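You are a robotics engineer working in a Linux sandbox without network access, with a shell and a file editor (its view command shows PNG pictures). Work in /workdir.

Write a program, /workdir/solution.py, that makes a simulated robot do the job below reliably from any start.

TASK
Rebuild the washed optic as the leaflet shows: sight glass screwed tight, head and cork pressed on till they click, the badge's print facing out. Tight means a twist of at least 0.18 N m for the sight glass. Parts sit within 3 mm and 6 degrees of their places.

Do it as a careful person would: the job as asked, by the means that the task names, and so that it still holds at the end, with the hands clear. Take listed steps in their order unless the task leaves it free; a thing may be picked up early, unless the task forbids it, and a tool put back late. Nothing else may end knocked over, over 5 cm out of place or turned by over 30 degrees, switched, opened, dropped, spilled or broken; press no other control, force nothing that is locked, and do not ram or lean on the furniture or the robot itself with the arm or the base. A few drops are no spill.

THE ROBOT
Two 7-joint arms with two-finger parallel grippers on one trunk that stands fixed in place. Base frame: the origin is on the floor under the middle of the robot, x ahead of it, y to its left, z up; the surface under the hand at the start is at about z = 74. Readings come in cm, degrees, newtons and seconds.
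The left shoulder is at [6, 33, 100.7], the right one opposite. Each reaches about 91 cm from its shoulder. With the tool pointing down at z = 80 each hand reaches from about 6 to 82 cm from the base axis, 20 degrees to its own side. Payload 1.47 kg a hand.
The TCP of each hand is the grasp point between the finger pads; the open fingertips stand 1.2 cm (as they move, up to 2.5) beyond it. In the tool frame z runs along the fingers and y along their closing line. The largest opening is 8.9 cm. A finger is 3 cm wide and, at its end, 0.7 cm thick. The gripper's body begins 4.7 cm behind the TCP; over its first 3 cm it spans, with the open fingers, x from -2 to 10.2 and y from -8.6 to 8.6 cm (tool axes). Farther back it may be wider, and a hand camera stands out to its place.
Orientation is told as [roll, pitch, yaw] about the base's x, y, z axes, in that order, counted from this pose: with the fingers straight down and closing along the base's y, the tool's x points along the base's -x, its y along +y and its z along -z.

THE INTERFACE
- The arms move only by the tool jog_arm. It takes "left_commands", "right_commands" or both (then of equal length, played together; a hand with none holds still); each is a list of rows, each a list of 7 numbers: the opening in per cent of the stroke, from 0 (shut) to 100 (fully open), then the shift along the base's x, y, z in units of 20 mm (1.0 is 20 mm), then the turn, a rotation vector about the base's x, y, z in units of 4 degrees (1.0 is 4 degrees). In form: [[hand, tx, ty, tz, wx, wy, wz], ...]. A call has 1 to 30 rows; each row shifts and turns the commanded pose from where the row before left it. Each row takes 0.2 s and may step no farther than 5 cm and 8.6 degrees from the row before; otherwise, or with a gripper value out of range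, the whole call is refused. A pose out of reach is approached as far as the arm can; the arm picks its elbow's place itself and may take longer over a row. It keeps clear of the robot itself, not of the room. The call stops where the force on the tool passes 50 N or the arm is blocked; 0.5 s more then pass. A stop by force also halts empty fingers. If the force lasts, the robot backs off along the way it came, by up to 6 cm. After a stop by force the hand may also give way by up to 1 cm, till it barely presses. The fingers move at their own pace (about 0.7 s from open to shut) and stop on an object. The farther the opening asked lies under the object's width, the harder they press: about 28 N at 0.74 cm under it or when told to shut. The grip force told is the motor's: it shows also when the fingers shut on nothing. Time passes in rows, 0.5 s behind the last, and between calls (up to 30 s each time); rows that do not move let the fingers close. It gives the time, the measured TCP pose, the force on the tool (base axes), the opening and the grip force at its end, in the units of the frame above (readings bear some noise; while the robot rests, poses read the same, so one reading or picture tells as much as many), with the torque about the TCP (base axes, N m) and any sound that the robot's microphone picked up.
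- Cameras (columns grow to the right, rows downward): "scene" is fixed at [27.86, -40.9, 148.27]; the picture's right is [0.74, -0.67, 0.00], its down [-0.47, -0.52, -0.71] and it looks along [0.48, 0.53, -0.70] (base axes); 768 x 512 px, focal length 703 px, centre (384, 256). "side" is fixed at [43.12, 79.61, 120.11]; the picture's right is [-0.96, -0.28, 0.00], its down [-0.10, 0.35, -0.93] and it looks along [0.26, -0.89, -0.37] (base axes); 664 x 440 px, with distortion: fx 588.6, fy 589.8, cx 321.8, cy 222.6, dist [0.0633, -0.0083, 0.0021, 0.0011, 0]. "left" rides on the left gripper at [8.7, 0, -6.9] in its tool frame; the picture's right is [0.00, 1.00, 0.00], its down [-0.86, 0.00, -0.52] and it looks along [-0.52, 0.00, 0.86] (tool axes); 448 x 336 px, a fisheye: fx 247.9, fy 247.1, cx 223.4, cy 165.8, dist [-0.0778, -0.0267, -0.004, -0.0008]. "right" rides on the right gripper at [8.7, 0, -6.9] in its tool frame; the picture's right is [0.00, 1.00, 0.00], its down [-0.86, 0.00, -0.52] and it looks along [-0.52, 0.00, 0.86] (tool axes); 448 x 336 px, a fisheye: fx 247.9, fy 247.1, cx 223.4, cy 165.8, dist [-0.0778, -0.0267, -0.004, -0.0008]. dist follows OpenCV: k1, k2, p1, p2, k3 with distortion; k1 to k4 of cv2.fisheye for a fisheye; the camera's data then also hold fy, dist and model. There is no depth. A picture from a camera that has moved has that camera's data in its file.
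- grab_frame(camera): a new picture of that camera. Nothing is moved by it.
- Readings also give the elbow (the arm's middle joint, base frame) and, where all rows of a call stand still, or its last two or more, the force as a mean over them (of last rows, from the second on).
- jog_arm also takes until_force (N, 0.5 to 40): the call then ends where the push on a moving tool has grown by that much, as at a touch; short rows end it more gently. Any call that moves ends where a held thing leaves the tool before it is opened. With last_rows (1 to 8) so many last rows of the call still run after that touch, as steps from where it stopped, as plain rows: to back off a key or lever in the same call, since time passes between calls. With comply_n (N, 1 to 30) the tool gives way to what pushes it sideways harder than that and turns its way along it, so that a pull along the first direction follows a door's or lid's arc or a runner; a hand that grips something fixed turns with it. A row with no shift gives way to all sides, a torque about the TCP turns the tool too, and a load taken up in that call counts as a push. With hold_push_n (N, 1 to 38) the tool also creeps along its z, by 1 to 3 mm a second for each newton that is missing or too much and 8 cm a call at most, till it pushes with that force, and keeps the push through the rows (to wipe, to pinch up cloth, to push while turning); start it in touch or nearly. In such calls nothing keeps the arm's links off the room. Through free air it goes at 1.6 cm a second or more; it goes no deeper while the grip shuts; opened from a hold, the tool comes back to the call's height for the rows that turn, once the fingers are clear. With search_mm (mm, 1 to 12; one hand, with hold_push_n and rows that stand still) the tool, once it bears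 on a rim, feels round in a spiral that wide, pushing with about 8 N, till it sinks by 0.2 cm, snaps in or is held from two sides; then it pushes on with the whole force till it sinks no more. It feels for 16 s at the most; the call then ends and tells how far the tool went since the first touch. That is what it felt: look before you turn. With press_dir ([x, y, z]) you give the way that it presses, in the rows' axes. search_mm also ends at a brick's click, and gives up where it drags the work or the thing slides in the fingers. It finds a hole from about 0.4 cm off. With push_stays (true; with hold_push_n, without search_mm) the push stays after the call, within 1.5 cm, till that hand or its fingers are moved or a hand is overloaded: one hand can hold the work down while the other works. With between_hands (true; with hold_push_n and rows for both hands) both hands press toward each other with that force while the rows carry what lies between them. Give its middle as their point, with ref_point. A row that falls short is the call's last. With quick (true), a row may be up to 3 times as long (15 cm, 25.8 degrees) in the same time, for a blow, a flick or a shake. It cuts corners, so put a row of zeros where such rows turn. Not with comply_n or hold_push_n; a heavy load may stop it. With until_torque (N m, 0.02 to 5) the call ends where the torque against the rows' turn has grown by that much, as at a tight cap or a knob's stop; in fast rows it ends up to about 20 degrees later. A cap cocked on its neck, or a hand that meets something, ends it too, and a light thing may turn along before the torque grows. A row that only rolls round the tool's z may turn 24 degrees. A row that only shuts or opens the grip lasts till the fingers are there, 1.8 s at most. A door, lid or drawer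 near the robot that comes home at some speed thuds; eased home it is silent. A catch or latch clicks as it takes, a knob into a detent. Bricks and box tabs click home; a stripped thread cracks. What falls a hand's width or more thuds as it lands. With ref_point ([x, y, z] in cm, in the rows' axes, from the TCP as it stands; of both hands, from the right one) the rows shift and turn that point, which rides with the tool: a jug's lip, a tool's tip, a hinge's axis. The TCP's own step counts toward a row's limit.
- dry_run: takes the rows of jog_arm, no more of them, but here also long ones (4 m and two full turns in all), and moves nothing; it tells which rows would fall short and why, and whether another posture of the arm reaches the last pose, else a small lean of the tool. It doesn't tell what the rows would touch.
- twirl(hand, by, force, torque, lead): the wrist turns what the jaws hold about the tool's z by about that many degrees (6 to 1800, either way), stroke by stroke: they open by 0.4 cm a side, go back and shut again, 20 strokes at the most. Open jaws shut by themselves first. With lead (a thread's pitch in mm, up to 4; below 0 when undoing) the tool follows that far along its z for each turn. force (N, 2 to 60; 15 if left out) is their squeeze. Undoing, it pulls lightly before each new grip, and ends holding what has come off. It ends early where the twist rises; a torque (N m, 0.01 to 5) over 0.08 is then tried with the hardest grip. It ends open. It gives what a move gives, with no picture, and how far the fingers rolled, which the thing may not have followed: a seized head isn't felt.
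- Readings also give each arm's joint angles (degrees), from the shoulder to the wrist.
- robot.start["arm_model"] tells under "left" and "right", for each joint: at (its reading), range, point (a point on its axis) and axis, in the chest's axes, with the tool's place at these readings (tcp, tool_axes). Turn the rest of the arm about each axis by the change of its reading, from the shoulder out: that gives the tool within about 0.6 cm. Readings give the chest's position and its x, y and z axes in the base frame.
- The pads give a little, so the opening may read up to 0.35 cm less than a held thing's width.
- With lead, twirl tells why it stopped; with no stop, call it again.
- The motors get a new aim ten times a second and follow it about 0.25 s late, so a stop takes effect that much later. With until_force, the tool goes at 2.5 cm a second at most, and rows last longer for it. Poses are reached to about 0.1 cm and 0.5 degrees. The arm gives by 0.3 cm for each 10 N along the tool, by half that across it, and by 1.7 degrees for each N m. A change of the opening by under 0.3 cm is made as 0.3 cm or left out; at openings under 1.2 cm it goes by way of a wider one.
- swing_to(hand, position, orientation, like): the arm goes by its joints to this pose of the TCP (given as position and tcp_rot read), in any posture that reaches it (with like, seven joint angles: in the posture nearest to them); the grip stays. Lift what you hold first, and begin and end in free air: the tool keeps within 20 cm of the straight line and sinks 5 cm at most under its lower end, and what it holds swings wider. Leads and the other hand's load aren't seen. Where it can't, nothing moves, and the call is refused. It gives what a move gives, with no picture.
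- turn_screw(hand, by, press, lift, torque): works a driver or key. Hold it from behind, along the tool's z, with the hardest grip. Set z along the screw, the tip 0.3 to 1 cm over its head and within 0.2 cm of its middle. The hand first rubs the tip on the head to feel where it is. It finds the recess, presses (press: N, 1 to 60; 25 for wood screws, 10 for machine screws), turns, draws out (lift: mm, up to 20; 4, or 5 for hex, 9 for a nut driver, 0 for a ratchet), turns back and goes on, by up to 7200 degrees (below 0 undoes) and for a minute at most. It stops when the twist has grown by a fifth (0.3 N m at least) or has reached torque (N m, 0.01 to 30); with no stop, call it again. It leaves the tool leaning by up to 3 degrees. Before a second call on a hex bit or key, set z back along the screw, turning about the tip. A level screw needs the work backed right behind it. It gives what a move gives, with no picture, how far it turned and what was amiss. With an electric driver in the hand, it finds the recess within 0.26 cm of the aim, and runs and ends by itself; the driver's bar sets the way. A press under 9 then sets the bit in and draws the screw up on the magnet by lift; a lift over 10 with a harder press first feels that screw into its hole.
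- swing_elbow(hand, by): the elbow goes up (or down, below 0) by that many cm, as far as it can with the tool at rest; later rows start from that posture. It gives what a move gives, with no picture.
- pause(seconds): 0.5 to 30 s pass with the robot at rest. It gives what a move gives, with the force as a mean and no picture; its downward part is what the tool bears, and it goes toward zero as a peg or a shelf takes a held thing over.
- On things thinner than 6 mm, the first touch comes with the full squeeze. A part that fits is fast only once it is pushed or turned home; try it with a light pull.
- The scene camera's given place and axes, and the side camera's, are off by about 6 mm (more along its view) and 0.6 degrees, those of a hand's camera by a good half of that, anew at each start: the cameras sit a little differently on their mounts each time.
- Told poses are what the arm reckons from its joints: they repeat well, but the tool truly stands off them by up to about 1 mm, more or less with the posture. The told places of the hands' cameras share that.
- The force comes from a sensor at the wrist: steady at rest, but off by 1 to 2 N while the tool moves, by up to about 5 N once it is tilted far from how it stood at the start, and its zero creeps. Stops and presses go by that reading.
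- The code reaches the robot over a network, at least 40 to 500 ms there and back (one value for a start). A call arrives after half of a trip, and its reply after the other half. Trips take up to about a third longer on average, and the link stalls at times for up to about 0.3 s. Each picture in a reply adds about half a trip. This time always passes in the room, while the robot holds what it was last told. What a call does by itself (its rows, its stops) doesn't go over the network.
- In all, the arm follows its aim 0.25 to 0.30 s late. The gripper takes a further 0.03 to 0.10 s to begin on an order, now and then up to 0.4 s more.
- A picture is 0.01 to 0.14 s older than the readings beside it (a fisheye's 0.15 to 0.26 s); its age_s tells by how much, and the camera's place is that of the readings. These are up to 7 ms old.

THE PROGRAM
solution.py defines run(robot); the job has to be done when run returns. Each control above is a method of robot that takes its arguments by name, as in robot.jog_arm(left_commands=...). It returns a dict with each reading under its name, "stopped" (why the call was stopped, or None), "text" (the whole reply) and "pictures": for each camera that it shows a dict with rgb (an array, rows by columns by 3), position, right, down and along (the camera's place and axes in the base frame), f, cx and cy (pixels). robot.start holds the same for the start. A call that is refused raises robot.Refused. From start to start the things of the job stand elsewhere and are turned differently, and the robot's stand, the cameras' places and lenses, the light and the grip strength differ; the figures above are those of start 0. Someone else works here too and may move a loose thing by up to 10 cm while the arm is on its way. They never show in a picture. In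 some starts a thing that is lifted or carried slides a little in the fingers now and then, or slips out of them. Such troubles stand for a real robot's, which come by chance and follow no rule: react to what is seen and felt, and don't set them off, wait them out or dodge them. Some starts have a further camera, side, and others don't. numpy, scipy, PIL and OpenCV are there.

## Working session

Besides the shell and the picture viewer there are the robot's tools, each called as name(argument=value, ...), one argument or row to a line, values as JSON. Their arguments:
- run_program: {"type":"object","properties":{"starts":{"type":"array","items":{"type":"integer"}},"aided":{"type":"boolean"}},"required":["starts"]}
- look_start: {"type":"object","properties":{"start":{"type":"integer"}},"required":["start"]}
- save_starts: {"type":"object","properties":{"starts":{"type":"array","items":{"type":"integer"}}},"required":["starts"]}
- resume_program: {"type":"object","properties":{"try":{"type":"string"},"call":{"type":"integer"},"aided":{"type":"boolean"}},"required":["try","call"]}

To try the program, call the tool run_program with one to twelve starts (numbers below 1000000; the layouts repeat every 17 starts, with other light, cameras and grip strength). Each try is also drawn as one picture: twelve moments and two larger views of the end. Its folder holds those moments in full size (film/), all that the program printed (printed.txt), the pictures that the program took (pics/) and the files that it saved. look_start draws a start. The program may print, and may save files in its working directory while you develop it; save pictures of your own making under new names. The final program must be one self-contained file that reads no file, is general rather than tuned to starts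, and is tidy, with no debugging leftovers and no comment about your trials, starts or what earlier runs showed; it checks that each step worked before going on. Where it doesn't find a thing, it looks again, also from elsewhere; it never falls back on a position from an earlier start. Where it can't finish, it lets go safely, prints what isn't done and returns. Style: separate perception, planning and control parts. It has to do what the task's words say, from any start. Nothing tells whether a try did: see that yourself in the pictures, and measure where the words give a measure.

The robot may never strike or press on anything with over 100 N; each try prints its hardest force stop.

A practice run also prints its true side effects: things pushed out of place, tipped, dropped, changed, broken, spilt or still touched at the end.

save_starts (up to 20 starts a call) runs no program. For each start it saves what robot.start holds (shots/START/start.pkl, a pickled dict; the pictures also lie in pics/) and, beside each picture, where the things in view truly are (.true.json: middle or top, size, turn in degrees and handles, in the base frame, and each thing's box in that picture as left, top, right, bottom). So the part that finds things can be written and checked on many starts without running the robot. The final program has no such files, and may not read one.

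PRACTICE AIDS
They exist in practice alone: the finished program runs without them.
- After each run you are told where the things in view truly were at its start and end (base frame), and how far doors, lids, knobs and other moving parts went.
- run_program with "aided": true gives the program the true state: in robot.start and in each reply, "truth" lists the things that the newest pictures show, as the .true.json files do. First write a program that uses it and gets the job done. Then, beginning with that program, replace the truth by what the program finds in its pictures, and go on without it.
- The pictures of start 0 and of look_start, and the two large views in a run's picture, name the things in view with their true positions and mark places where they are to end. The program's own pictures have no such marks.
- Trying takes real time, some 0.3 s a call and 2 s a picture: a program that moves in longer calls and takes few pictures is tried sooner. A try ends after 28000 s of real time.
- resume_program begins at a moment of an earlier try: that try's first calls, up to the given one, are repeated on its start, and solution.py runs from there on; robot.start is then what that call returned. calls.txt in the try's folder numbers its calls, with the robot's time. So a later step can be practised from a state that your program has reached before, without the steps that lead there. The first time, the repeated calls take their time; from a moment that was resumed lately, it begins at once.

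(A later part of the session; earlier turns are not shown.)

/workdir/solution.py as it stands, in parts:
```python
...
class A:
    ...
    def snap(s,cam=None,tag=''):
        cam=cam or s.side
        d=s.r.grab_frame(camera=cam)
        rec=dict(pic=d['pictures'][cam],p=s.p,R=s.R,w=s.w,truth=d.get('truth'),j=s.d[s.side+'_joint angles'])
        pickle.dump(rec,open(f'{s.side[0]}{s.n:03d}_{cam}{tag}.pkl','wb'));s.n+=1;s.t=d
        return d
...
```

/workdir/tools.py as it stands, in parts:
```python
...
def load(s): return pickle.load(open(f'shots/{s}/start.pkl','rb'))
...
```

```bash
mkdir -p /workdir/src && cd /workdir && cat > src/a_head.py <<'EOF'
"""Rebuild the spirit optic on its stand as the leaflet shows.

The file has four parts: the shapes of the things, perception (pictures to
places), planning (places to poses) and control (poses to moves), and then the
job, which takes the leaflet's steps in their order and checks each of them.
Lengths are in cm, angles in degrees and forces in newtons, in the base frame.
"""
from dataclasses import dataclass, field, replace

import cv2
import numpy as np
from scipy import ndimage
from scipy.optimize import least_squares
from scipy.spatial.transform import Rotation

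UP = np.array([0.0, 0.0, 1.0])


class Trouble(Exception):
    """A step cannot be carried on as it was planned."""


def heading(degrees):
    """The level unit vector that points this way."""
    return np.array([np.cos(np.radians(degrees)), np.sin(np.radians(degrees)), 0.0])


def bearing(vector):
    return np.degrees(np.arctan2(vector[1], vector[0]))


def turned(rotation_vector):
    return Rotation.from_rotvec(rotation_vector, degrees=True).as_matrix()


def at_height(point, z):
    return np.array([point[0], point[1], z])


def level_distance(a, b):
    return float(np.hypot(a[0] - b[0], a[1] - b[1]))


def tilt_of(axis):
    """The level rotation vector that takes the vertical to this upward axis."""
    across = np.cross(UP, axis)
    size = np.linalg.norm(across)
    return across / max(size, 1e-9) * np.degrees(np.arctan2(size, axis[2]))

EOF
cat > src/e_control.py <<'EOF'

# --------------------------------------------------------------------------
# Control
# --------------------------------------------------------------------------

class Arm:
    """One arm with its gripper. Every move starts from the measured pose."""

    def __init__(self, robot, side):
        self.robot, self.side = robot, side
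        self.reach = Reach(robot.start, side)
        self.opening = STROKE
        self.read(robot.start)

    def read(self, reply):
        value = lambda name: np.array(reply[f"{self.side}_{name}"], float)
        matrix = Rotation.from_euler("xyz", value("tcp_rot"), degrees=True).as_matrix()
        tilt = tilt_of(matrix[:, 2])
        position = value("position")
        yaw = self.reach.unwound(position, bearing((turned(-tilt) @ matrix)[:, 0]))
        self.pose = Pose(position, yaw, tilt)
        self.force, self.torque = value("force"), value("wrist_torque")
        self.width = float(value("width"))
        self.stopped = reply["stopped"]
        self.clicked = any(line.startswith("heard") and ("snap" in line or "click" in line)
                           for line in reply["text"].splitlines())
        return reply

    @property
    def position(self):
        return self.pose.position

    def jog(self, steps, **options):
        """Run steps of (shift, turn) in one call."""
        hand = 100.0 * min(self.opening, STROKE) / STROKE
        rows = [[hand, *map(float, np.divide(shift, 2.0)), *map(float, np.divide(turn, 4.0))]
                for shift, turn in steps]
        return self.read(self.robot.jog_arm(**{f"{self.side}_commands": rows}, **options))

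    def shift(self, vector, step=1.0, **options):
        """Go straight by this vector, in rows of at most this length."""
        count = int(np.clip(np.ceil(np.linalg.norm(vector) / step), 1, 30))
        return self.jog([(np.divide(vector, count), np.zeros(3))] * count, **options)

    def feel(self, vector, step=0.15, force=2.5):
        """Go by this vector until the tool meets something; tell whether it did."""
        calls = int(np.ceil(np.linalg.norm(vector) / step / 30))
        for _ in range(calls):
            self.shift(np.divide(vector, calls), step, until_force=force)
            if self.stopped:
                return True
        return False

    def move(self, goal, step=3.0, tolerance=0.25):
        """Go straight to this pose through free air, and make sure of getting there."""
        for _ in range(4):
            steps = straight_steps(self.pose, goal, step)
            for first in range(0, len(steps), 30):
                self.jog(steps[first:first + 30])
                if self.stopped:
                    break
            if self.stopped and "left the tool" not in self.stopped:
                raise Trouble(f"the {self.side} arm was stopped: {self.stopped}")
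            if (np.linalg.norm(self.position - goal.position) < tolerance
                    and self.pose.angle_to(goal) < 1.0):
                return
        raise Trouble(f"the {self.side} arm falls short of {np.round(goal.position, 1)}")

    def grip(self, opening):
        self.opening = opening
        self.jog([(np.zeros(3), np.zeros(3))])
        return self.width

    def rest(self):
        self.read(self.robot.pause(seconds=0.5))

    def unfold(self):
        """Swing to the parking place, elbow up, from where the whole bar is in reach."""
        park = self.reach.parking()
        self.read(self.robot.swing_to(hand=self.side, position=park.position.tolist(),
                                      orientation=[0.0, 0.0, park.yaw], like=list(ELBOW_UP)))

    def travel(self, goal, height):
        """Go up to this height, across, and down to the goal."""
        for pose in self.reach.route(self.pose, goal, height):
            self.move(pose, tolerance=0.6)
        self.move(goal)

EOF
cat > src/d_plan.py <<'EOF'

# --------------------------------------------------------------------------
# Planning
# --------------------------------------------------------------------------

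STROKE = 8.9
TIP = 2.44  # how far the fingertips stand beyond the TCP, unless the hand is wide open
ELBOW_UP = (20.0, -20.0, -15.0, 120.0, -10.0, 85.0, -150.0)


@dataclass(frozen=True)
class Pose:
    """A pose of the TCP: fingers down, turned by yaw, then leant by a level rotation vector."""
    position: np.ndarray
    yaw: float = 0.0
    tilt: np.ndarray = field(default_factory=lambda: np.zeros(3))

    @property
    def matrix(self):
        return turned(self.tilt) @ turned(self.yaw * UP) @ np.diag([-1.0, 1.0, -1.0])

    def at(self, position):
        return replace(self, position=np.array(position, float))

    def raised(self, by):
        return self.at(self.position + by * UP)

    def to_base(self, points):
        return self.position + np.asarray(points) @ self.matrix.T

    def to_tool(self, points):
        return (np.asarray(points) - self.position) @ self.matrix

    def angle_to(self, other):
        return np.hypot(self.yaw - other.yaw, np.linalg.norm(self.tilt - other.tilt))

    def towards(self, other, share):
        mix = lambda a, b: a + share * (b - a)
        return Pose(mix(self.position, other.position), mix(self.yaw, other.yaw),
                    mix(self.tilt, other.tilt))


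def leaning(direction, degrees):
    """The tilt that points the fingers this much towards a level direction."""
    return degrees * np.cross(heading(direction), UP)


def straight_steps(start, goal, step):
    """Equal steps of (shift, turn). A turn too small for the arm to make is left out."""
    angle = start.angle_to(goal)
    if angle < 0.6:
        goal = start.at(goal.position)
    count = int(max(1, np.ceil(np.linalg.norm(goal.position - start.position) / step),
                    np.ceil(angle / 7.0)))
    poses = [start.towards(goal, k / count) for k in range(count + 1)]
    return [(b.position - a.position,
             Rotation.from_matrix(b.matrix @ a.matrix.T).as_rotvec(degrees=True))
            for a, b in zip(poses, poses[1:])]


class Reach:
    """What one arm reaches with its elbow up, worked out from the robot's arm model."""

    def __init__(self, start, side):
        model = start["arm_model"][side]
        points = np.array(model["point"])
        shoulder, elbow, wrist = points[1], points[3], points[5]
        hand = np.array(model["tcp"]) - wrist
        self.sign = 1.0 if side == "left" else -1.0
        self.shoulder = np.array(start["chest position"]) + shoulder @ np.array(start["chest axes"])
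        self.length = np.linalg.norm(elbow - shoulder) + np.linalg.norm(wrist - elbow)
        self.hand_length = abs(hand @ model["axis"][6])
        self.hand_offset = np.sqrt(hand @ hand - self.hand_length ** 2)

    def spare(self, pose):
        """How much farther the arm could stretch at this pose."""
        axis = pose.matrix[:, 2]
        span = pose.position - self.hand_length * axis - self.shoulder
        across = np.linalg.norm(np.cross(span, axis))
        return self.length - np.hypot(span @ axis, across - self.hand_offset)

    def outward(self, position):
        return bearing(position - self.shoulder)

    def unwound(self, position, yaw):
        """This yaw, counted within the one full turn that the wrist can make here."""
        outward = self.outward(position)
        return outward + self.sign * ((self.sign * (yaw - outward) + 3.0) % 360.0 - 3.0)

    def yaw(self, position, roll):
        """The yaw at which the wrist is rolled this far from its stop."""
        return self.outward(position) + self.sign * roll

    def within_reach(self, pose, spare=1.2):
        """This pose, leant outwards as much as it takes to reach it."""
        for lean in range(0, 60, 2):
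            leant = replace(pose, tilt=pose.tilt + leaning(self.outward(pose.position), lean))
            if self.spare(leant) >= spare:
                return leant
        raise Trouble(f"{np.round(pose.position, 1)} is out of reach")

    def parking(self):
        return Pose(self.shoulder + [30.0, 0.0, 7.0], 20.0 * self.sign)

    def route(self, start, goal, height):
        """The corners of a way from start to goal that crosses over at this height or higher."""
        corners = []
        if level_distance(start.position, goal.position) < 0.5 and start.angle_to(goal) < 3.0:
            return corners
        for end in (start, goal):
            if end.position[2] < height - 0.3:
                corners.append(self.within_reach(end.at(at_height(end.position, height))))
        return corners

EOF
cat > ex.py <<'EOF'
import pickle
np.set_printoptions(precision=2,suppress=True)
class Rec:
    def __init__(s,robot):
        s.robot=robot;s.n=0;s.T={};s.up(robot.start)
    def up(s,d):
        t=d.get('truth') or []
        if isinstance(t,dict):t=t['things']
        s.last={x['name']:x for x in t}
        s.T.update(s.last)
    def snap(s,arm,tag,cam=None):
        cam=cam or arm.side
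        d=s.robot.grab_frame(camera=cam);s.up(d)
        pickle.dump(dict(pic=d['pictures'][cam],p=arm.position,R=arm.pose.matrix,w=arm.width,truth=d.get('truth'),tag=tag,cam=cam),open(f'l0{s.n:02d}_{tag}.pkl','wb'));s.n+=1
    def pos(s,n): return np.array(s.T[n]['centre'],float)
N=dict(ring='sealing ring',spindle='valve spindle',spring='coil spring',glass='sight glass',head='optic head',cork='cork sleeve',badge='measure badge')
def run(robot):
    E=Rec(robot);L=Arm(robot,'left');R=Arm(robot,'right');R.unfold();L.unfold()
    E.snap(L,'scene','scene')
    for a,p,y in ((R,[45,-30,102],0),(R,[48,-15,100],0),(L,[45,25,102],10),(L,[48,8,100],0),(L,[48,-10,100],0)):
        if a is L and R.position[0]>40:R.move(R.reach.parking())
        a.move(Pose(np.array(p,float),y));E.snap(a,'survey')
    sp=E.pos(N['spring']);C=np.array([sp[0]-2.2,sp[1]-12,74.]);post=at_height(sp+[0,5.8,0],77)
    top=[84.]
    def P(p,z,yaw=None,tilt=np.zeros(3),a=L):
        p=at_height(p,z)
        if yaw is None:yaw=max(0,a.reach.yaw(p,15)) if a is L else min(0,a.reach.yaw(p,15))
        return Pose(p,yaw,tilt)
    for yaw,z,b in ((None,90,1),(90,89,1),(180,89,1),(270,89,1)):
        q=P(C,z,yaw);L.travel(q,90);E.snap(L,'stand')
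    L.move(P(C,90));L.grip(3.6);L.move(P(C,85.8));L.feel(-1.5*UP);print('rim',round(L.position[2]-TIP,2));L.shift(3*UP);L.grip(8.9)
    for yaw in (None,90,180):
        L.travel(L.reach.within_reach(P(sp+[2,3,0],88,yaw)),88);E.snap(L,'tray')
    def held(a,n,tag):
        E.snap(a,n+'_'+tag)
        t=E.last.get(N[n])
        if t is None: print(f'  {n} {tag}: not seen w {a.width}');return None
        o=a.pose.to_tool(t['centre']);print(f'  {n} {tag} t={a.robot.pause(seconds=.5)["time_s"]:.0f} in tool',o,'tilt',t['tilt'],'w',a.width);return o
    def done(n):
        L.move(L.reach.within_reach(L.pose.at(at_height(L.position,top[0]+4.5))));L.grip(8.9);E.snap(L,n+'_done');t=E.T[N[n]];print('DONE',n,np.array(t['centre'])-C,t['tilt'])
    def pick(a,n,z,op,sh,lean=0):
        for k in range(3):
            p=E.pos(N[n]);yaw=None
            if n in('glass','head','cork'):
                obs=[C+UP*(top[0]-74),C+[4,0,7],C+[-4.6,0,7]]+[E.pos(N[m])+2*UP for m in('glass','head','cork','badge') if m!=n]+[C+[dx,-28.5,7] for dx in(-3.5,5.3,14.1)]
                best=None
                for roll in range(15,200,10):
                    yw=a.reach.yaw(p,roll);q=a.reach.within_reach(Pose(at_height(p,z),yw),1.0)
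                    cl=[]
                    for o in obs:
                        for dz in np.arange(0,o[2]-74,2.):
                            t=q.to_tool(o-dz*UP)
                            cl.append(min(np.linalg.norm(np.maximum(np.abs(t-c)-h,0)) for c,h in(([4.1,0,-12],[6.1,8.6,7.3]),([0,0,-1],[1.5,op/2+2,3.5]))))
                    sc=min(min(cl),5)-roll*.004
                    if best is None or sc>best[0]:best=(sc,q)
                q=best[1];print(n,a.side,'yaw',round(q.yaw),'lean',round(np.linalg.norm(q.tilt)),'clear',round(best[0],1))
            else:q=P(p,z)
            a.opening=8.9
            a.travel(a.reach.within_reach(q.raised(7)),top[0]+4.5);E.snap(a,n+'_pre')
            if np.linalg.norm(E.pos(N[n])-p)<.3:break
            print('MOVED',n,p,E.pos(N[n]))
        ax=q.matrix[:,2];q=q.at(q.position+[-ax[0]*1.5,-ax[1]*1.5,0])
        a.grip(op);a.move(q,1.5);E.snap(a,n+'_around')
        if np.linalg.norm(E.pos(N[n])-p)>.3:print('MOVED late',n,p,E.pos(N[n]))
        a.grip(sh);held(a,n,'grasp');a.shift(5*UP,1);held(a,n,'lift');return q
    def fetch(n,z,op,sh):
        p=E.pos(N[n])
        if L.reach.spare(P(p,z+5))<1:
            a=max((L,R),key=lambda a:a.reach.spare(P(p,z)))
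            if a is R:L.travel(L.reach.parking(),top[0]+6)
            q=pick(a,n,z,op,sh)
            cand=[np.array([x,y,74.]) for x in(42,45,48) for y in range(-15,20,5)]
            s=max(cand,key=lambda c:min([level_distance(c,E.pos(N[m])) for m in N if m!=n]+[level_distance(c,C)-3]))
            g=q.at(at_height(s,q.position[2]+1));g=replace(g,yaw=a.reach.unwound(s,g.yaw))
            if abs(g.yaw-q.yaw)>90 or abs(g.yaw-a.reach.outward(s))<15:
                d=a.reach.yaw(s,20)-q.yaw;g=Pose(g.position,q.yaw+d,turned(d*UP)@q.tilt)
            a.travel(g,top[0]+7);held(a,n,'relay');a.feel(-2*UP);a.grip(op);a.shift(6*UP,2);E.snap(a,n+'_put');print('put',E.pos(N[n]),E.T[N[n]]['tilt'])
            if a is R:R.travel(R.reach.parking(),top[0]+6)
        pick(L,n,z,op,sh)
    def carry(n,T,z):
        L.travel(P(T,z),max(z,top[0]+5));o=held(L,n,'over')
        if o is None or np.linalg.norm(o)>7:raise Trouble('lost '+n)
        e=T-E.pos(N[n]);e[2]=0;L.shift(e-.2*UP)
    # ring
    p=E.pos(N['ring']);t=E.T[N['ring']]['tilt'];o=p-post;a=bearing(o)
    yaw=P(p,80).yaw if t<3 else L.reach.yaw(p,15+(a-L.reach.yaw(p,15))%180)
    q=L.reach.within_reach(Pose(p,yaw,leaning(a+180,t)),.7);n=-q.matrix[:,2];q=q.at(p+n*(TIP-.12))
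    L.travel(L.reach.within_reach(q.raised(6)),88);E.snap(L,'ring_pre');L.grip(4.6);L.move(q.at(q.position+2*n));L.move(q,1,.12)
    L.grip(2.7);L.opening=2.1;L.shift(.3*n);held(L,'ring','grasp');L.shift(4*n);held(L,'ring','lift')
    carry('ring',C,87);L.feel(-3*UP);print('ring touch',L.position[2]);L.grip(4.2);done('ring')
    pick(L,'spindle',82.6,2.5,0);top[0]=86;carry('spindle',C,91);L.feel(-4.6*UP);print('spindle touch',L.position[2],L.stopped and 1);L.grip(2);done('spindle')
    pick(L,'spring',80.2,2.5,.6);carry('spring',C,91.2);L.feel(-4.9*UP);print('spring touch',L.position[2],L.stopped and 1);L.grip(2.2);done('spring')
    fetch('glass',78.6,5.5,2.8);carry('glass',C,92);L.feel(-3*UP,.5,4);L.feel(-3*UP);print('glass touch',L.position[2]);E.snap(L,'glass_set')
    for k in range(3):
        d=L.read(robot.twirl(hand='left',by=1400,force=20,torque=.28,lead=1.5));print('twirl',d['fingers rolled'],d['stopped'],L.position[2])
        if d['stopped']:break
    L.opening=L.width;top[0]=86.2;done('glass')
    fetch('head',78.7,3,0);carry('head',C,92.5);L.feel(-3*UP);print('head touch',L.position[2])
    def press(n):
        for k in range(8):
            L.shift(-.4*UP,.1);print('   push',L.position[2],L.force,'click' if L.clicked else '')
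            if L.clicked or L.force[2]>38:break
        E.snap(L,n+'_pressed');L.shift(L.force[2]*.03*UP)
    press('head');L.grip(3);top[0]=89.9;done('head')
    fetch('cork',77.4,3.6,1);carry('cork',C,94.5);L.feel(-3*UP);print('cork touch',L.position[2]);press('cork');L.grip(3.6);done('cork')
    pick(L,'badge',79,5,2.8);S=C+[-4.62,0,0];L.travel(P(S,92),96);top[0]=82;carry('badge',S,86.6)
    for o in ([0,0],[0,.1],[0,-.1],[.1,0],[-.1,0],[.1,.1],[-.1,.1],[.1,-.1],[-.1,-.1],[0,.2],[0,-.2]):
        L.shift(at_height(S[:2]+o,86.05)-L.position);L.feel(-1.8*UP,.12,2);print('tap',o,L.pose.to_base([0,0,4.6])-S)
        if L.position[2]<85.2:break
        L.shift(.5*UP)
    L.shift(-.4*UP,.1);print('   push',L.position[2],L.force,L.clicked);L.shift(.3*UP);E.snap(L,'badge_in');L.grip(4.8);top[0]=90;done('badge')
    L.move(L.reach.parking())
EOF
cat src/a_head.py src/d_plan.py src/e_control.py ex.py > solution.py; python -c "import solution"
```

```text
(no output)
```

run_program(
  starts=[0],
  aided=true,
)

```text
start 0: the program ran to its end; ended at 499 s after 328 calls; force stops 0; side effects: none; picture: runs/013_start0/film.png
truly, at the start (base frame, cm): sealing ring middle [63.5, 26.2, 77.2], turned 91.0 degrees; valve spindle middle [69.5, 20.0, 78.3], turned 90.0 degrees; coil spring middle [63.7, 20.0, 77.7], turned 90.0 degrees; measure badge middle [69.5, 25.6, 76.2], turned -90.0 degrees; sight glass middle [65.2, -12.3, 76.1], turned -94.0 degrees; optic head middle [73.6, 8.0, 76.2], turned -17.0 degrees; cork sleeve middle [80.1, 3.7, 75.2], turned 122.0 degrees; thumb nut middle [62.0, 55.0, 91.2], turned -90.0 degrees; tasting glass middle [58.0, -20.5, 77.5], turned 90.0 degrees; top cover middle [62.0, 60.0, 90.5], turned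 -90.0 degrees
truly, at the end (base frame, cm): sealing ring middle [61.5, 8.1, 81.8], turned 76.0 degrees; valve spindle middle [61.5, 8.0, 82.1], turned 79.0 degrees; coil spring middle [61.6, 8.0, 83.5], turned 88.0 degrees; measure badge middle [56.9, 7.7, 82.9], turned -99.0 degrees; sight glass middle [61.5, 8.0, 84.1], turned -62.0 degrees; optic head middle [61.6, 8.0, 87.8], turned 20.0 degrees; cork sleeve middle [61.7, 7.9, 88.7], turned 142.0 degrees; thumb nut middle [62.0, 55.0, 91.2], turned -90.0 degrees; tasting glass middle [58.0, -20.5, 77.5], turned 90.0 degrees; top cover middle [62.0, 60.0, 90.5], turned -90.0 degrees; flight board middle [61.0, -45.0, 75.1], turned -90.0 degrees; thumb nut middle [62.0, 65.0, 91.2], turned -90.0 degrees; steel barrel middle [62.0, 60.0, 83.7], turned -90.0 degrees
0.01 -0.05  2.51] tilt 0 w 3.56
put [ 42.  -14.8  76.1] 0
glass left yaw -38 lean 0 clear 4.9
  glass grasp t=188 in tool [-0.03 -0.06  2.51] tilt 0 w 3.53
  glass lift t=191 in tool [ 0.01 -0.    2.47] tilt 0 w 3.53
  glass over t=196 in tool [-0.01 -0.02  2.56] tilt 0 w 3.53
glass touch 87.04
twirl 900.0 None 86.77
twirl 154.0 the twist at the wrist rose to the torque asked for 86.74
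DONE glass [ 0.   0.  10.1] 0
head left yaw 145 lean 2 clear 4.3
  head grasp t=302 in tool [-0.11  0.07  2.44] tilt 0 w 1.15
  head lift t=304 in tool [-0.04  0.06  2.42] tilt 0 w 1.15
  head relay t=312 in tool [-0.09  0.06  2.51] tilt 1 w 1.15
put [ 42.  -15.1  76.2] 0
head left yaw -38 lean 0 clear 4.9
  head grasp t=332 in tool [-0.03  0.    2.48] tilt 0 w 1.15
  head lift t=335 in tool [-0.03  0.02  2.56] tilt 0 w 1.15
  head over t=340 in tool [-0.07  0.05  2.48] tilt 0 w 1.15
head touch 90.84
   push 90.79 [-1.1  1.5  4.8] 
   push 90.69 [-2.9  2.3  9.3] 
   push 90.62 [-3.8  3.8 14.7] 
   push 90.5 [-4.2  3.9 18.2] 
   push 90.38 [-4.   4.5 20.9] 
   push 90.24 [-6.4  6.2 25.3] 
   push 89.98 [-6.6  6.5 27.1] 
   push 89.97 [-9.9  8.4 33.1] 
DONE head [ 0.2  0.  13.9] 5
cork left yaw 113 lean 22 clear 4.5
  cork grasp t=373 in tool [-0.17  0.04  2.23] tilt 12 w 1.94
  cork lift t=376 in tool [-0.09 -0.03  2.2 ] tilt 12 w 1.94
  cork relay t=384 in tool [-0.22  0.05  2.21] tilt 12 w 1.94
put [ 42.9 -15.1  75.2] 0
cork left yaw -37 lean 0 clear 4.9
  cork grasp t=405 in tool [ 0.03 -0.07  2.25] tilt 0 w 2.05
  cork lift t=408 in tool [ 0.07 -0.08  2.2 ] tilt 0 w 2.05
  cork over t=414 in tool [ 0.01 -0.04  2.18] tilt 1 w 2.05
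cork touch 93.46
   push 93.45 [-2.   0.8  5.9] 
   push 93.45 [-4.2  1.9 11.5] 
   push 92.84 [0.2 0.8 7.8] 
   push 92.82 [-1.8  2.3 12.6] 
   push 92.17 [ 2.4 -0.2  8.4] 
   push 91.75 [ 1.5 -0.1  8.4] click
DONE cork [ 0.2 -0.1 14.7] 4
  badge grasp t=441 in tool [-0.01  0.01  2.89] tilt 0 w 3.6
  badge lift t=444 in tool [-0.01 -0.    2.85] tilt 0 w 3.6
  badge over t=452 in tool [ 0.03 -0.05  2.94] tilt 1 w 3.6
tap [0, 0] [-0.06  0.04  7.22]
tap [0, 0.1] [0.02 0.11 7.22]
tap [0, -0.1] [-0.03 -0.17  7.22]
tap [0.1, 0] [ 0.11 -0.01  7.23]
tap [-0.1, 0] [-0.11  0.05  7.23]
tap [0.1, 0.1] [0.09 0.04 7.21]
tap [-0.1, 0.1] [-0.09  0.1   7.22]
tap [0.1, -0.1] [ 0.12 -0.08  7.19]
tap [-0.1, -0.1] [-0.13 -0.14  7.2 ]
tap [0, 0.2] [-0.    0.23  7.22]
tap [0, -0.2] [-0.02 -0.2   7.21]
   push 85.92 [ 0.  -0.4  0.3] False
DONE badge [-4.6 -0.3  8.9] 0
```

```bash
cd /workdir && head -24 runs/013_start0/printed.txt | cut -c1-150; sed -n 1,6p runs/013_start0/calls.txt | cut -c1-200; ls runs/013_start0 | head -80 | tr '\n' ' '
```

```text
rim 82.54
  ring grasp t=72 in tool [0.03 0.   2.24] tilt 0 w 2.02
  ring lift t=74 in tool [-0.02  0.02  2.31] tilt 0 w 2.05
  ring over t=81 in tool [0.05 0.01 2.32] tilt 0 w 2.05
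ring touch 85.03
DONE ring [0.  0.1 7.8] 0
  spindle grasp t=96 in tool [0.09 0.02 4.32] tilt 0 w 0.61
  spindle lift t=100 in tool [ 0.03 -0.01  4.38] tilt 0 w 0.61
  spindle over t=103 in tool [ 0.13 -0.03  4.24] tilt 0 w 0.61
spindle touch 89.32 1
DONE spindle [0.  0.  8.1] 0
  spring grasp t=120 in tool [-0.08 -0.    2.51] tilt 0 w 1.19
  spring lift t=123 in tool [-0.08  0.02  2.5 ] tilt 0 w 1.19
  spring over t=127 in tool [ 0.03 -0.11  2.56] tilt 0 w 1.19
spring touch 86.31 None
DONE spring [0.1 0.  9.5] 0
glass right yaw -86 lean 0 clear 4.6
  glass grasp t=157 in tool [0.01 0.02 2.5 ] tilt 0 w 3.56
  glass lift t=160 in tool [0.02 0.01 2.52] tilt 0 w 3.56
  glass relay t=167 in tool [-0.01 -0.05  2.51] tilt 0 w 3.56
put [ 42.  -14.8  76.1] 0
glass left yaw -38 lean 0 clear 4.9
  glass grasp t=188 in tool [-0.03 -0.06  2.51] tilt 0 w 3.53
  glass lift t=191 in tool [ 0.01 -0.    2.47] tilt 0 w 3.53
1 1.5 s swing_to
2 3.4 s swing_to
3 3.5 s grab_frame
4 5.0 s jog_arm
5 5.1 s grab_frame
6 7.0 s jog_arm
calls.txt film film.png l000_scene.pkl l001_survey.pkl l002_survey.pkl l003_survey.pkl l004_survey.pkl l005_survey.pkl l006_stand.pkl l007_stand.pkl l008_stand.pkl l009_stand.pkl l010_tray.pkl l011_tray.pkl l012_tray.pkl l013_ring_pre.pkl l014_ring_grasp.pkl l015_ring_lift.pkl l016_ring_over.pkl l017_ring_done.pkl l018_spindle_pre.pkl l019_spindle_around.pkl l020_spindle_grasp.pkl l021_spindle_lift.pkl l022_spindle_over.pkl l023_spindle_done.pkl l024_spring_pre.pkl l025_spring_around.pkl l026_spring_grasp.pkl l027_spring_lift.pkl l028_spring_over.pkl l029_spring_done.pkl l030_glass_pre.pkl l031_glass_around.pkl l032_glass_grasp.pkl l033_glass_lift.pkl l034_glass_relay.pkl l035_glass_put.pkl l036_glass_pre.pkl l037_glass_around.pkl l038_glass_grasp.pkl l039_glass_lift.pkl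 l040_glass_over.pkl l041_glass_set.pkl l042_glass_done.pkl l043_head_pre.pkl l044_head_around.pkl l045_head_grasp.pkl l046_head_lift.pkl l047_head_relay.pkl l048_head_put.pkl l049_head_pre.pkl l050_head_around.pkl l051_head_grasp.pkl l052_head_lift.pkl l053_head_over.pkl l054_head_pressed.pkl l055_head_done.pkl l056_cork_pre.pkl l057_cork_around.pkl l058_cork_grasp.pkl l059_cork_lift.pkl l060_cork_relay.pkl l061_cork_put.pkl l062_cork_pre.pkl l063_cork_around.pkl l064_cork_grasp.pkl l065_cork_lift.pkl l066_cork_over.pkl l067_cork_pressed.pkl l068_cork_done.pkl l069_badge_pre.pkl l070_badge_around.pkl l071_badge_grasp.pkl l072_badge_lift.pkl l073_badge_over.pkl l074_badge_in.pkl l075_badge_done.pkl pics 
```

View /workdir/runs/013_start0/film.png

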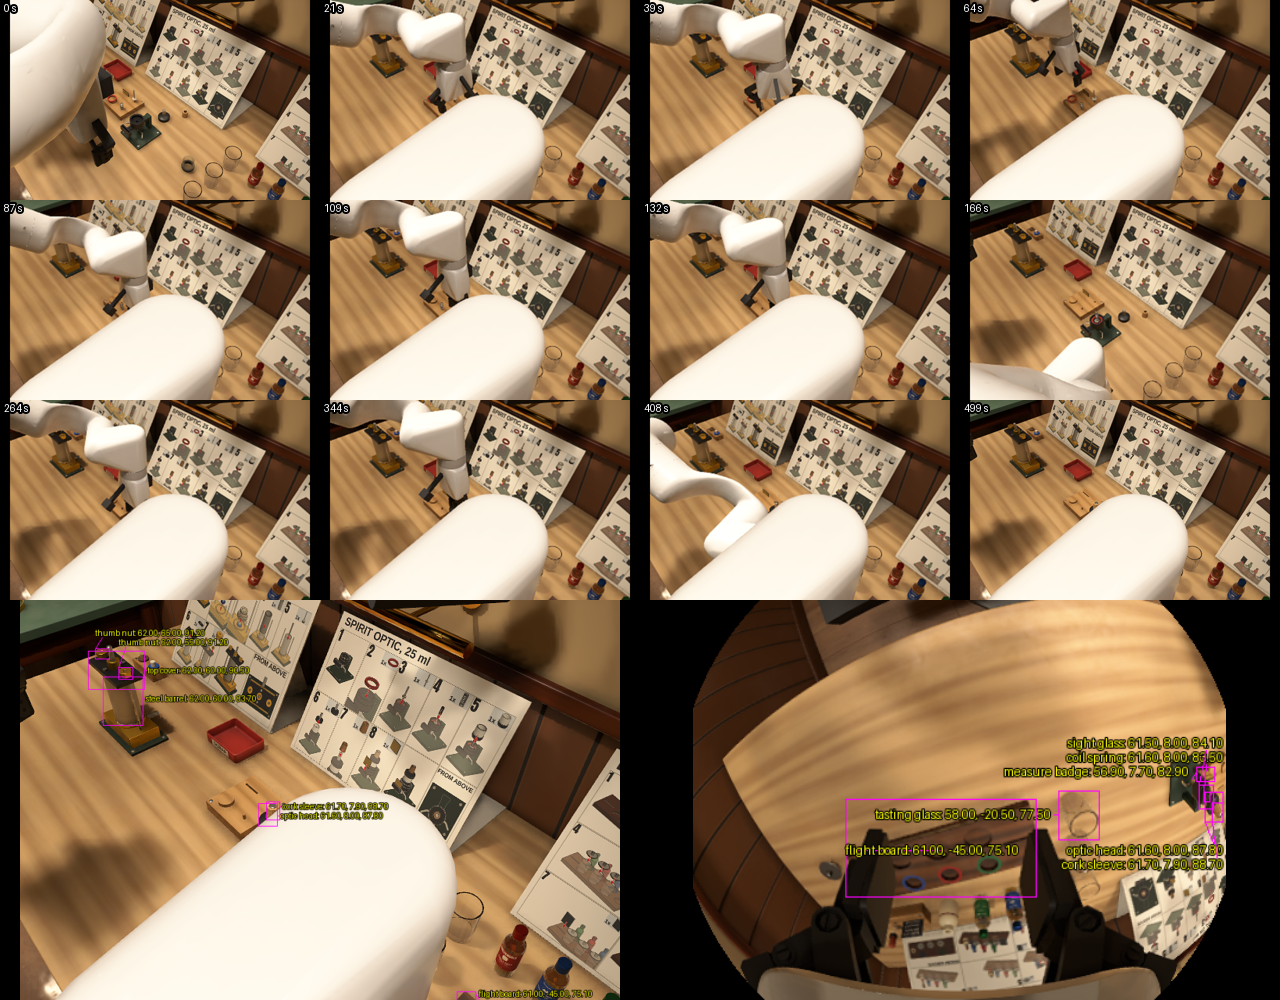

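```bash
cd /workdir && python - <<'EOF'
from tools import *
for s in range(17):
    st=load(s);print(s,st['pictures']['scene']['position'],round(st['pictures']['scene']['f']),st['pictures']['side']['position'],st['chest position'])
import re
t=open('ex.py').read()
t=t.replace("""            L.shift(-.4*UP,.1);print('   push',L.position[2],L.force,'click' if L.clicked else '')
            if L.clicked or L.force[2]>38:break
        E.snap(L,n+'_pressed');L.shift(L.force[2]*.03*UP)""","""            L.shift(at_height(.02*(L.force-f0),-.4),.1);print('   push',L.position[2],L.force,'click' if L.clicked else '')
            if L.clicked or L.force[2]>38:break
        E.snap(L,n+'_pressed')
        for k in range(4):
            if L.force[2]-f0[2]<2:break
            L.shift(at_height(.02*(L.force-f0),(L.force[2]-f0[2])*.05))
        print('   eased',L.position[2],L.force)""").replace("""    def press(n):
        for k in range(8):""","""    def press(n):
        f0=L.force.copy()
        for k in range(20):""")
t=t.replace("else:q=P(p,z)","else:q=P(p,z,0 if n=='badge' else None)")
t=t.replace("q=q.at(q.position+[-ax[0]*1.5,-ax[1]*1.5,0])","q=q.at(q.position+[-ax[0]*2,-ax[1]*2,0])")
t=t.replace("def run(robot):","""import builtins,traceback
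LOG=[]
def print(*a): LOG.append(' '.join(map(str,a)))
def run(robot):
    try: run2(robot)
    except Exception as e: LOG.append(traceback.format_exc());builtins.print(repr(e))
    open('log.txt','w').write('\\n'.join(LOG))
def run2(robot):""")
open('ex.py','w').write(t)
t=open('src/d_plan.py').read()
t=t.replace("Pose(self.shoulder + [30.0, 0.0, 7.0], 20.0 * self.sign)","Pose(self.shoulder + [20.0, 20.0 * self.sign, 7.0], 65.0 * self.sign)")
t=t.replace("ELBOW_UP = (20.0,","ELBOW_UP = (-20.0,")
open('src/d_plan.py','w').write(t)
EOF
cat src/a_head.py src/d_plan.py src/e_control.py ex.py > solution.py; python -c "import solution"
```

```text
0 [ 27.86 -40.9  148.27] 703 [ 43.12  79.61 120.11] [-0.01, -0.01, 100.71]
1 [ 36.61 -53.18 145.68] 703 [  4.4  101.85 131.63] [-0.02, -0.01, 100.68]
2 [ 39.52 -59.4  142.45] 703 [  4.5  105.56 117.48] [0.0, 0.01, 100.68]
3 [ 21.06 -48.81 138.57] 703 [ 52.28  80.69 114.24] [-0.01, -0.0, 100.69]
4 [ 25.08  65.33 133.16] 703 [ 19.95 -65.67 127.11] [0.02, -0.0, 100.69]
5 [ 82.74  66.22 183.39] 703 [  3.19 -56.6  108.51] [-0.01, 0.01, 100.71]
6 [ 42.56  65.24 152.52] 703 [ 11.71 -50.51 122.76] [0.02, 0.01, 100.71]
7 [ 26.54  71.52 177.11] 703 [ 12.1  -57.42 113.02] [-0.01, -0.01, 100.69]
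8 [ 34.9   60.71 137.74] 703 [ 36.71 -76.99 119.1 ] [0.01, 0.01, 100.71]
9 [ 35.72 -54.56 155.57] 703 [4.0000e-02 5.4210e+01 1.1337e+02] [0.01, 0.03, 100.7]
10 [ 36.6  -61.16 142.17] 703 [ -2.78  67.38 111.57] [-0.0, -0.0, 100.69]
11 [ 23.27  67.01 131.61] 703 [ 10.05 -57.51 110.52] [-0.0, 0.0, 100.69]
12 [ 48.63 -50.62 159.49] 703 [ 30.39  71.9  119.05] [0.01, -0.01, 100.68]
13 [ 37.88  51.34 151.22] 703 [ 30.19 -64.5  122.36] [0.0, -0.0, 100.69]
14 [ 22.81 -62.62 146.09] 703 [ 29.84  75.13 121.94] [-0.01, -0.0, 100.7]
15 [ 28.79  74.35 167.74] 703 [ 16.59 104.48 115.74] [-0.01, -0.01, 100.69]
16 [ 40.53  55.72 144.02] 703 [ 12.33 -75.74 118.49] [-0.01, 0.01, 100.71]
```

run_program(
  starts=[17,1,2,3,4,6],
  aided=true,
)

```text
start 17: the program ran to its end; ended at 481 s after 302 calls; force stops 0; side effects: none; picture: runs/014_start17/film.png
truly, at the start (base frame, cm): sealing ring middle [63.5, 26.2, 77.2], turned 91.0 degrees; valve spindle middle [69.5, 20.0, 78.3], turned 90.0 degrees; coil spring middle [63.7, 20.0, 77.7], turned 90.0 degrees; measure badge middle [69.5, 25.6, 76.2], turned -90.0 degrees; sight glass middle [65.2, -12.3, 76.1], turned -94.0 degrees; optic head middle [73.6, 8.0, 76.2], turned -17.0 degrees; cork sleeve middle [80.1, 3.7, 75.2], turned 122.0 degrees; tasting glass middle [58.0, -20.5, 77.5], turned 90.0 degrees; thumb nut middle [62.0, 55.0, 91.2], turned -90.0 degrees; tasting glass middle [66.8, -20.5, 77.5], turned 90.0 degrees
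truly, at the end (base frame, cm): sealing ring middle [61.5, 8.0, 81.8], turned 76.0 degrees; valve spindle middle [61.5, 8.0, 82.1], turned 86.0 degrees; coil spring middle [61.5, 8.0, 83.5], turned 65.0 degrees; measure badge middle [56.9, 8.0, 81.7], turned -90.0 degrees; sight glass middle [61.5, 8.0, 84.1], turned -96.0 degrees; optic head middle [61.5, 8.0, 87.7], turned 18.0 degrees; cork sleeve middle [61.5, 8.0, 88.4], turned 145.0 degrees; thumb nut middle [62.0, 55.0, 91.2], turned -90.0 degrees; top cover middle [62.0, 60.0, 90.5], turned -90.0 degrees; thumb nut middle [62.0, 65.0, 91.2], turned -90.0 degrees; steel barrel middle [62.0, 60.0, 83.7], turned -90.0 degrees; piston middle [62.0, 60.0, 87.6], turned -90.0 degrees

start 1: the program ran to its end; ended at 469 s after 262 calls; force stops 0; side effects: none; picture: runs/014_start1/film.png
truly, at the start (base frame, cm): sealing ring middle [64.2, 19.6, 77.1], turned 115.0 degrees; valve spindle middle [69.5, 15.0, 78.3], turned 90.0 degrees; coil spring middle [63.7, 15.0, 77.7], turned 90.0 degrees; measure badge middle [69.5, 20.6, 76.2], turned -90.0 degrees; sight glass middle [53.0, 0.8, 76.1], turned 68.0 degrees; optic head middle [73.2, 5.0, 76.2], turned 42.0 degrees; cork sleeve middle [58.4, -5.8, 75.2], turned 101.0 degrees; tasting glass middle [58.0, -25.5, 77.5], turned 90.0 degrees; tasting glass middle [66.8, -25.5, 77.5], turned 90.0 degrees; thumb nut middle [62.0, 50.0, 91.2], turned -90.0 degrees; top cover middle [62.0, 55.0, 90.5], turned -90.0 degrees; tasting glass middle [75.6, -25.5, 77.5], turned 90.0 degrees; steel barrel middle [62.0, 55.0, 83.7], turned -90.0 degrees; piston middle [62.0, 55.0, 87.6], turned -90.0 degrees
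truly, at the end (base frame, cm): sealing ring middle [61.5, 3.0, 81.8], turned 5.0 degrees; valve spindle middle [61.5, 3.0, 82.1], turned 90.0 degrees; coil spring middle [61.5, 2.9, 83.5], turned 90.0 degrees; measure badge middle [56.9, 3.0, 81.7], turned -90.0 degrees; sight glass middle [61.5, 3.0, 84.1], turned 31.0 degrees; optic head middle [61.5, 3.0, 87.7], turned 54.0 degrees; cork sleeve middle [61.5, 3.0, 88.4], turned 36.0 degrees; thumb nut middle [62.0, 50.0, 91.2], turned -90.0 degrees; thumb nut middle [62.0, 60.0, 91.2], turned -90.0 degrees; top cover middle [62.0, 55.0, 90.5], turned -90.0 degrees; steel barrel middle [62.0, 55.0, 83.7], turned -90.0 degrees; piston middle [62.0, 55.0, 87.6], turned -90.0 degrees

start 2: the program ran to its end; ended at 84 s after 59 calls; force stops 0; side effects: none; picture: runs/014_start2/film.png
truly, at the start (base frame, cm): sealing ring middle [59.3, 20.7, 77.2], turned 83.0 degrees; valve spindle middle [64.5, 15.0, 78.3], turned 90.0 degrees; coil spring middle [58.7, 15.0, 77.7], turned 90.0 degrees; measure badge middle [64.5, 20.6, 76.2], turned -90.0 degrees; sight glass middle [47.0, -1.8, 76.1], turned -75.0 degrees; optic head middle [59.3, -10.9, 76.2], turned -157.0 degrees; cork sleeve middle [58.6, -5.2, 75.2], turned 92.0 degrees; tasting glass middle [53.0, -25.5, 77.5], turned 90.0 degrees; tasting glass middle [61.8, -25.5, 77.5], turned 90.0 degrees; tasting glass middle [70.6, -25.5, 77.5], turned 90.0 degrees; red miniature middle [70.5, -34.0, 79.3], turned -90.0 degrees; thumb nut middle [57.0, 50.0, 91.2], turned -90.0 degrees
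truly, at the end (base frame, cm): sealing ring middle [59.4, 20.7, 77.2], turned 82.0 degrees; valve spindle middle [64.5, 15.0, 78.3], turned 90.0 degrees; coil spring middle [58.7, 15.0, 77.7], turned 90.0 degrees; measure badge middle [64.5, 20.6, 76.2], turned -90.0 degrees; sight glass middle [47.0, -1.8, 76.1], turned -75.0 degrees; optic head middle [59.3, -10.9, 76.2], turned -157.0 degrees; cork sleeve middle [58.6, -5.2, 75.2], turned 92.0 degrees; leaflet middle [84.2, 2.0, 87.3], turned -88.0 degrees; tasting glass middle [53.0, -25.5, 77.5], turned 90.0 degrees; tasting glass middle [61.8, -25.5, 77.5], turned 90.0 degrees; tasting glass middle [70.6, -25.5, 77.5], turned 90.0 degrees; scrap tray middle [71.5, 36.0, 75.3], turned -90.0 degrees; red miniature middle [70.5, -34.0, 79.3], turned -90.0 degrees; flight board middle [56.0, -50.0, 75.1], turned -90.0 degrees
Trouble('lost ring')

start 3: the program ran to its end; ended at 128 s after 79 calls; force stops 0; side effects: none; picture: runs/014_start3/film.png
truly, at the start (base frame, cm): sealing ring middle [68.7, 20.8, 77.2], turned 90.0 degrees; valve spindle middle [74.5, 15.0, 78.3], turned 90.0 degrees; coil spring middle [68.7, 15.0, 77.7], turned 90.0 degrees; measure badge middle [74.5, 20.6, 76.2], turned -90.0 degrees; sight glass middle [60.4, -4.8, 76.1], turned 44.0 degrees; optic head middle [78.2, -1.0, 76.2], turned -165.0 degrees; cork sleeve middle [66.5, -13.8, 75.2], turned -28.0 degrees; thumb nut middle [67.0, 50.0, 91.2], turned -90.0 degrees
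truly, at the end (base frame, cm): sealing ring middle [66.5, 3.1, 81.8], turned 82.0 degrees; valve spindle middle [74.4, 15.0, 78.3], turned 87.0 degrees; coil spring middle [68.7, 15.0, 77.7], turned 90.0 degrees; measure badge middle [74.5, 20.6, 76.2], turned -90.0 degrees; sight glass middle [60.4, -4.8, 76.1], turned 44.0 degrees; optic head middle [78.2, -1.0, 76.2], turned -165.0 degrees; cork sleeve middle [66.5, -13.8, 75.2], turned -28.0 degrees; tasting glass middle [63.0, -25.5, 77.5], turned 90.0 degrees; tasting glass middle [71.8, -25.5, 77.5], turned 90.0 degrees; leaflet middle [99.0, 0.0, 87.3], turned -92.0 degrees; tasting glass middle [80.6, -25.5, 77.5], turned 90.0 degrees; scrap tray middle [81.5, 36.0, 75.3], turned -90.0 degrees; red miniature middle [80.5, -34.0, 79.3], turned -90.0 degrees
Trouble('lost spindle')

start 4: the program ran to its end; ended at 106 s after 79 calls; force stops 0; side effects: none; picture: runs/014_start4/film.png
truly, at the start (base frame, cm): sealing ring middle [63.7, 10.8, 77.2], turned 90.0 degrees; valve spindle middle [69.5, 5.0, 78.3], turned 90.0 degrees; coil spring middle [63.7, 5.0, 77.7], turned 90.0 degrees; measure badge middle [69.5, 10.6, 76.2], turned -90.0 degrees; sight glass middle [54.3, -14.2, 76.1], turned 51.0 degrees; optic head middle [66.7, 17.8, 76.2], turned -55.0 degrees; cork sleeve middle [78.8, 1.0, 75.2], turned 121.0 degrees; thumb nut middle [62.0, 40.0, 91.2], turned -90.0 degrees; top cover middle [62.0, 45.0, 90.5], turned -90.0 degrees; tasting glass middle [58.0, -35.5, 77.5], turned 90.0 degrees
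truly, at the end (base frame, cm): sealing ring middle [61.5, -6.9, 81.8], turned 96.0 degrees; valve spindle middle [69.5, 5.0, 78.3], turned 87.0 degrees; coil spring middle [63.7, 5.0, 77.7], turned 90.0 degrees; measure badge middle [69.5, 10.6, 76.2], turned -90.0 degrees; sight glass middle [54.3, -14.2, 76.1], turned 51.0 degrees; optic head middle [66.7, 17.8, 76.2], turned -55.0 degrees; cork sleeve middle [78.8, 1.0, 75.2], turned 121.0 degrees; leaflet middle [93.0, -5.6, 87.3], turned -89.0 degrees; tasting glass middle [58.0, -35.5, 77.5], turned 90.0 degrees; tasting glass middle [66.8, -35.5, 77.5], turned 90.0 degrees; tasting glass middle [75.6, -35.5, 77.5], turned 90.0 degrees; scrap tray middle [76.5, 26.0, 75.3], turned -90.0 degrees; red miniature middle [75.5, -44.0, 79.3], turned -90.0 degrees
Trouble('lost spindle')

start 6: the program ran to its end; ended at 521 s after 289 calls; force stops 0; side effects: none; picture: runs/014_start6/film.png
truly, at the start (base frame, cm): sealing ring middle [62.9, 25.4, 77.1], turned 97.0 degrees; valve spindle middle [69.5, 20.0, 78.3], turned 90.0 degrees; coil spring middle [63.7, 20.0, 77.7], turned 90.0 degrees; measure badge middle [69.5, 25.6, 76.2], turned -90.0 degrees; sight glass middle [50.4, 11.3, 76.1], turned -24.0 degrees; optic head middle [76.8, 28.2, 76.2], turned 33.0 degrees; cork sleeve middle [75.5, -0.5, 75.2], turned 165.0 degrees; thumb nut middle [62.0, 55.0, 91.2], turned -90.0 degrees; tasting glass middle [58.0, -20.5, 77.5], turned 90.0 degrees; top cover middle [62.0, 60.0, 90.5], turned -90.0 degrees; steel barrel middle [62.0, 60.0, 83.7], turned -90.0 degrees; tasting glass middle [66.8, -20.5, 77.5], turned 90.0 degrees; piston middle [62.0, 60.0, 87.6], turned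 -90.0 degrees; thumb nut middle [62.0, 65.0, 91.2], turned -90.0 degrees; valve cage middle [62.0, 60.0, 78.7], turned -90.0 degrees; scrap tray middle [76.5, 41.0, 75.3], turned -90.0 degrees
truly, at the end (base frame, cm): sealing ring middle [61.5, 8.0, 81.8], turned 76.0 degrees; valve spindle middle [61.5, 8.0, 82.1], turned 86.0 degrees; coil spring middle [61.4, 8.1, 83.5], turned 89.0 degrees; measure badge middle [56.9, 8.1, 82.2], turned -90.0 degrees; sight glass middle [61.5, 8.0, 84.1], turned -17.0 degrees; optic head middle [61.5, 8.0, 87.7], turned 22.0 degrees; cork sleeve middle [61.5, 8.0, 88.4], turned -158.0 degrees; thumb nut middle [62.0, 55.0, 91.2], turned -90.0 degrees; top cover middle [62.0, 60.0, 90.5], turned -90.0 degrees; steel barrel middle [62.0, 60.0, 83.7], turned -90.0 degrees
```

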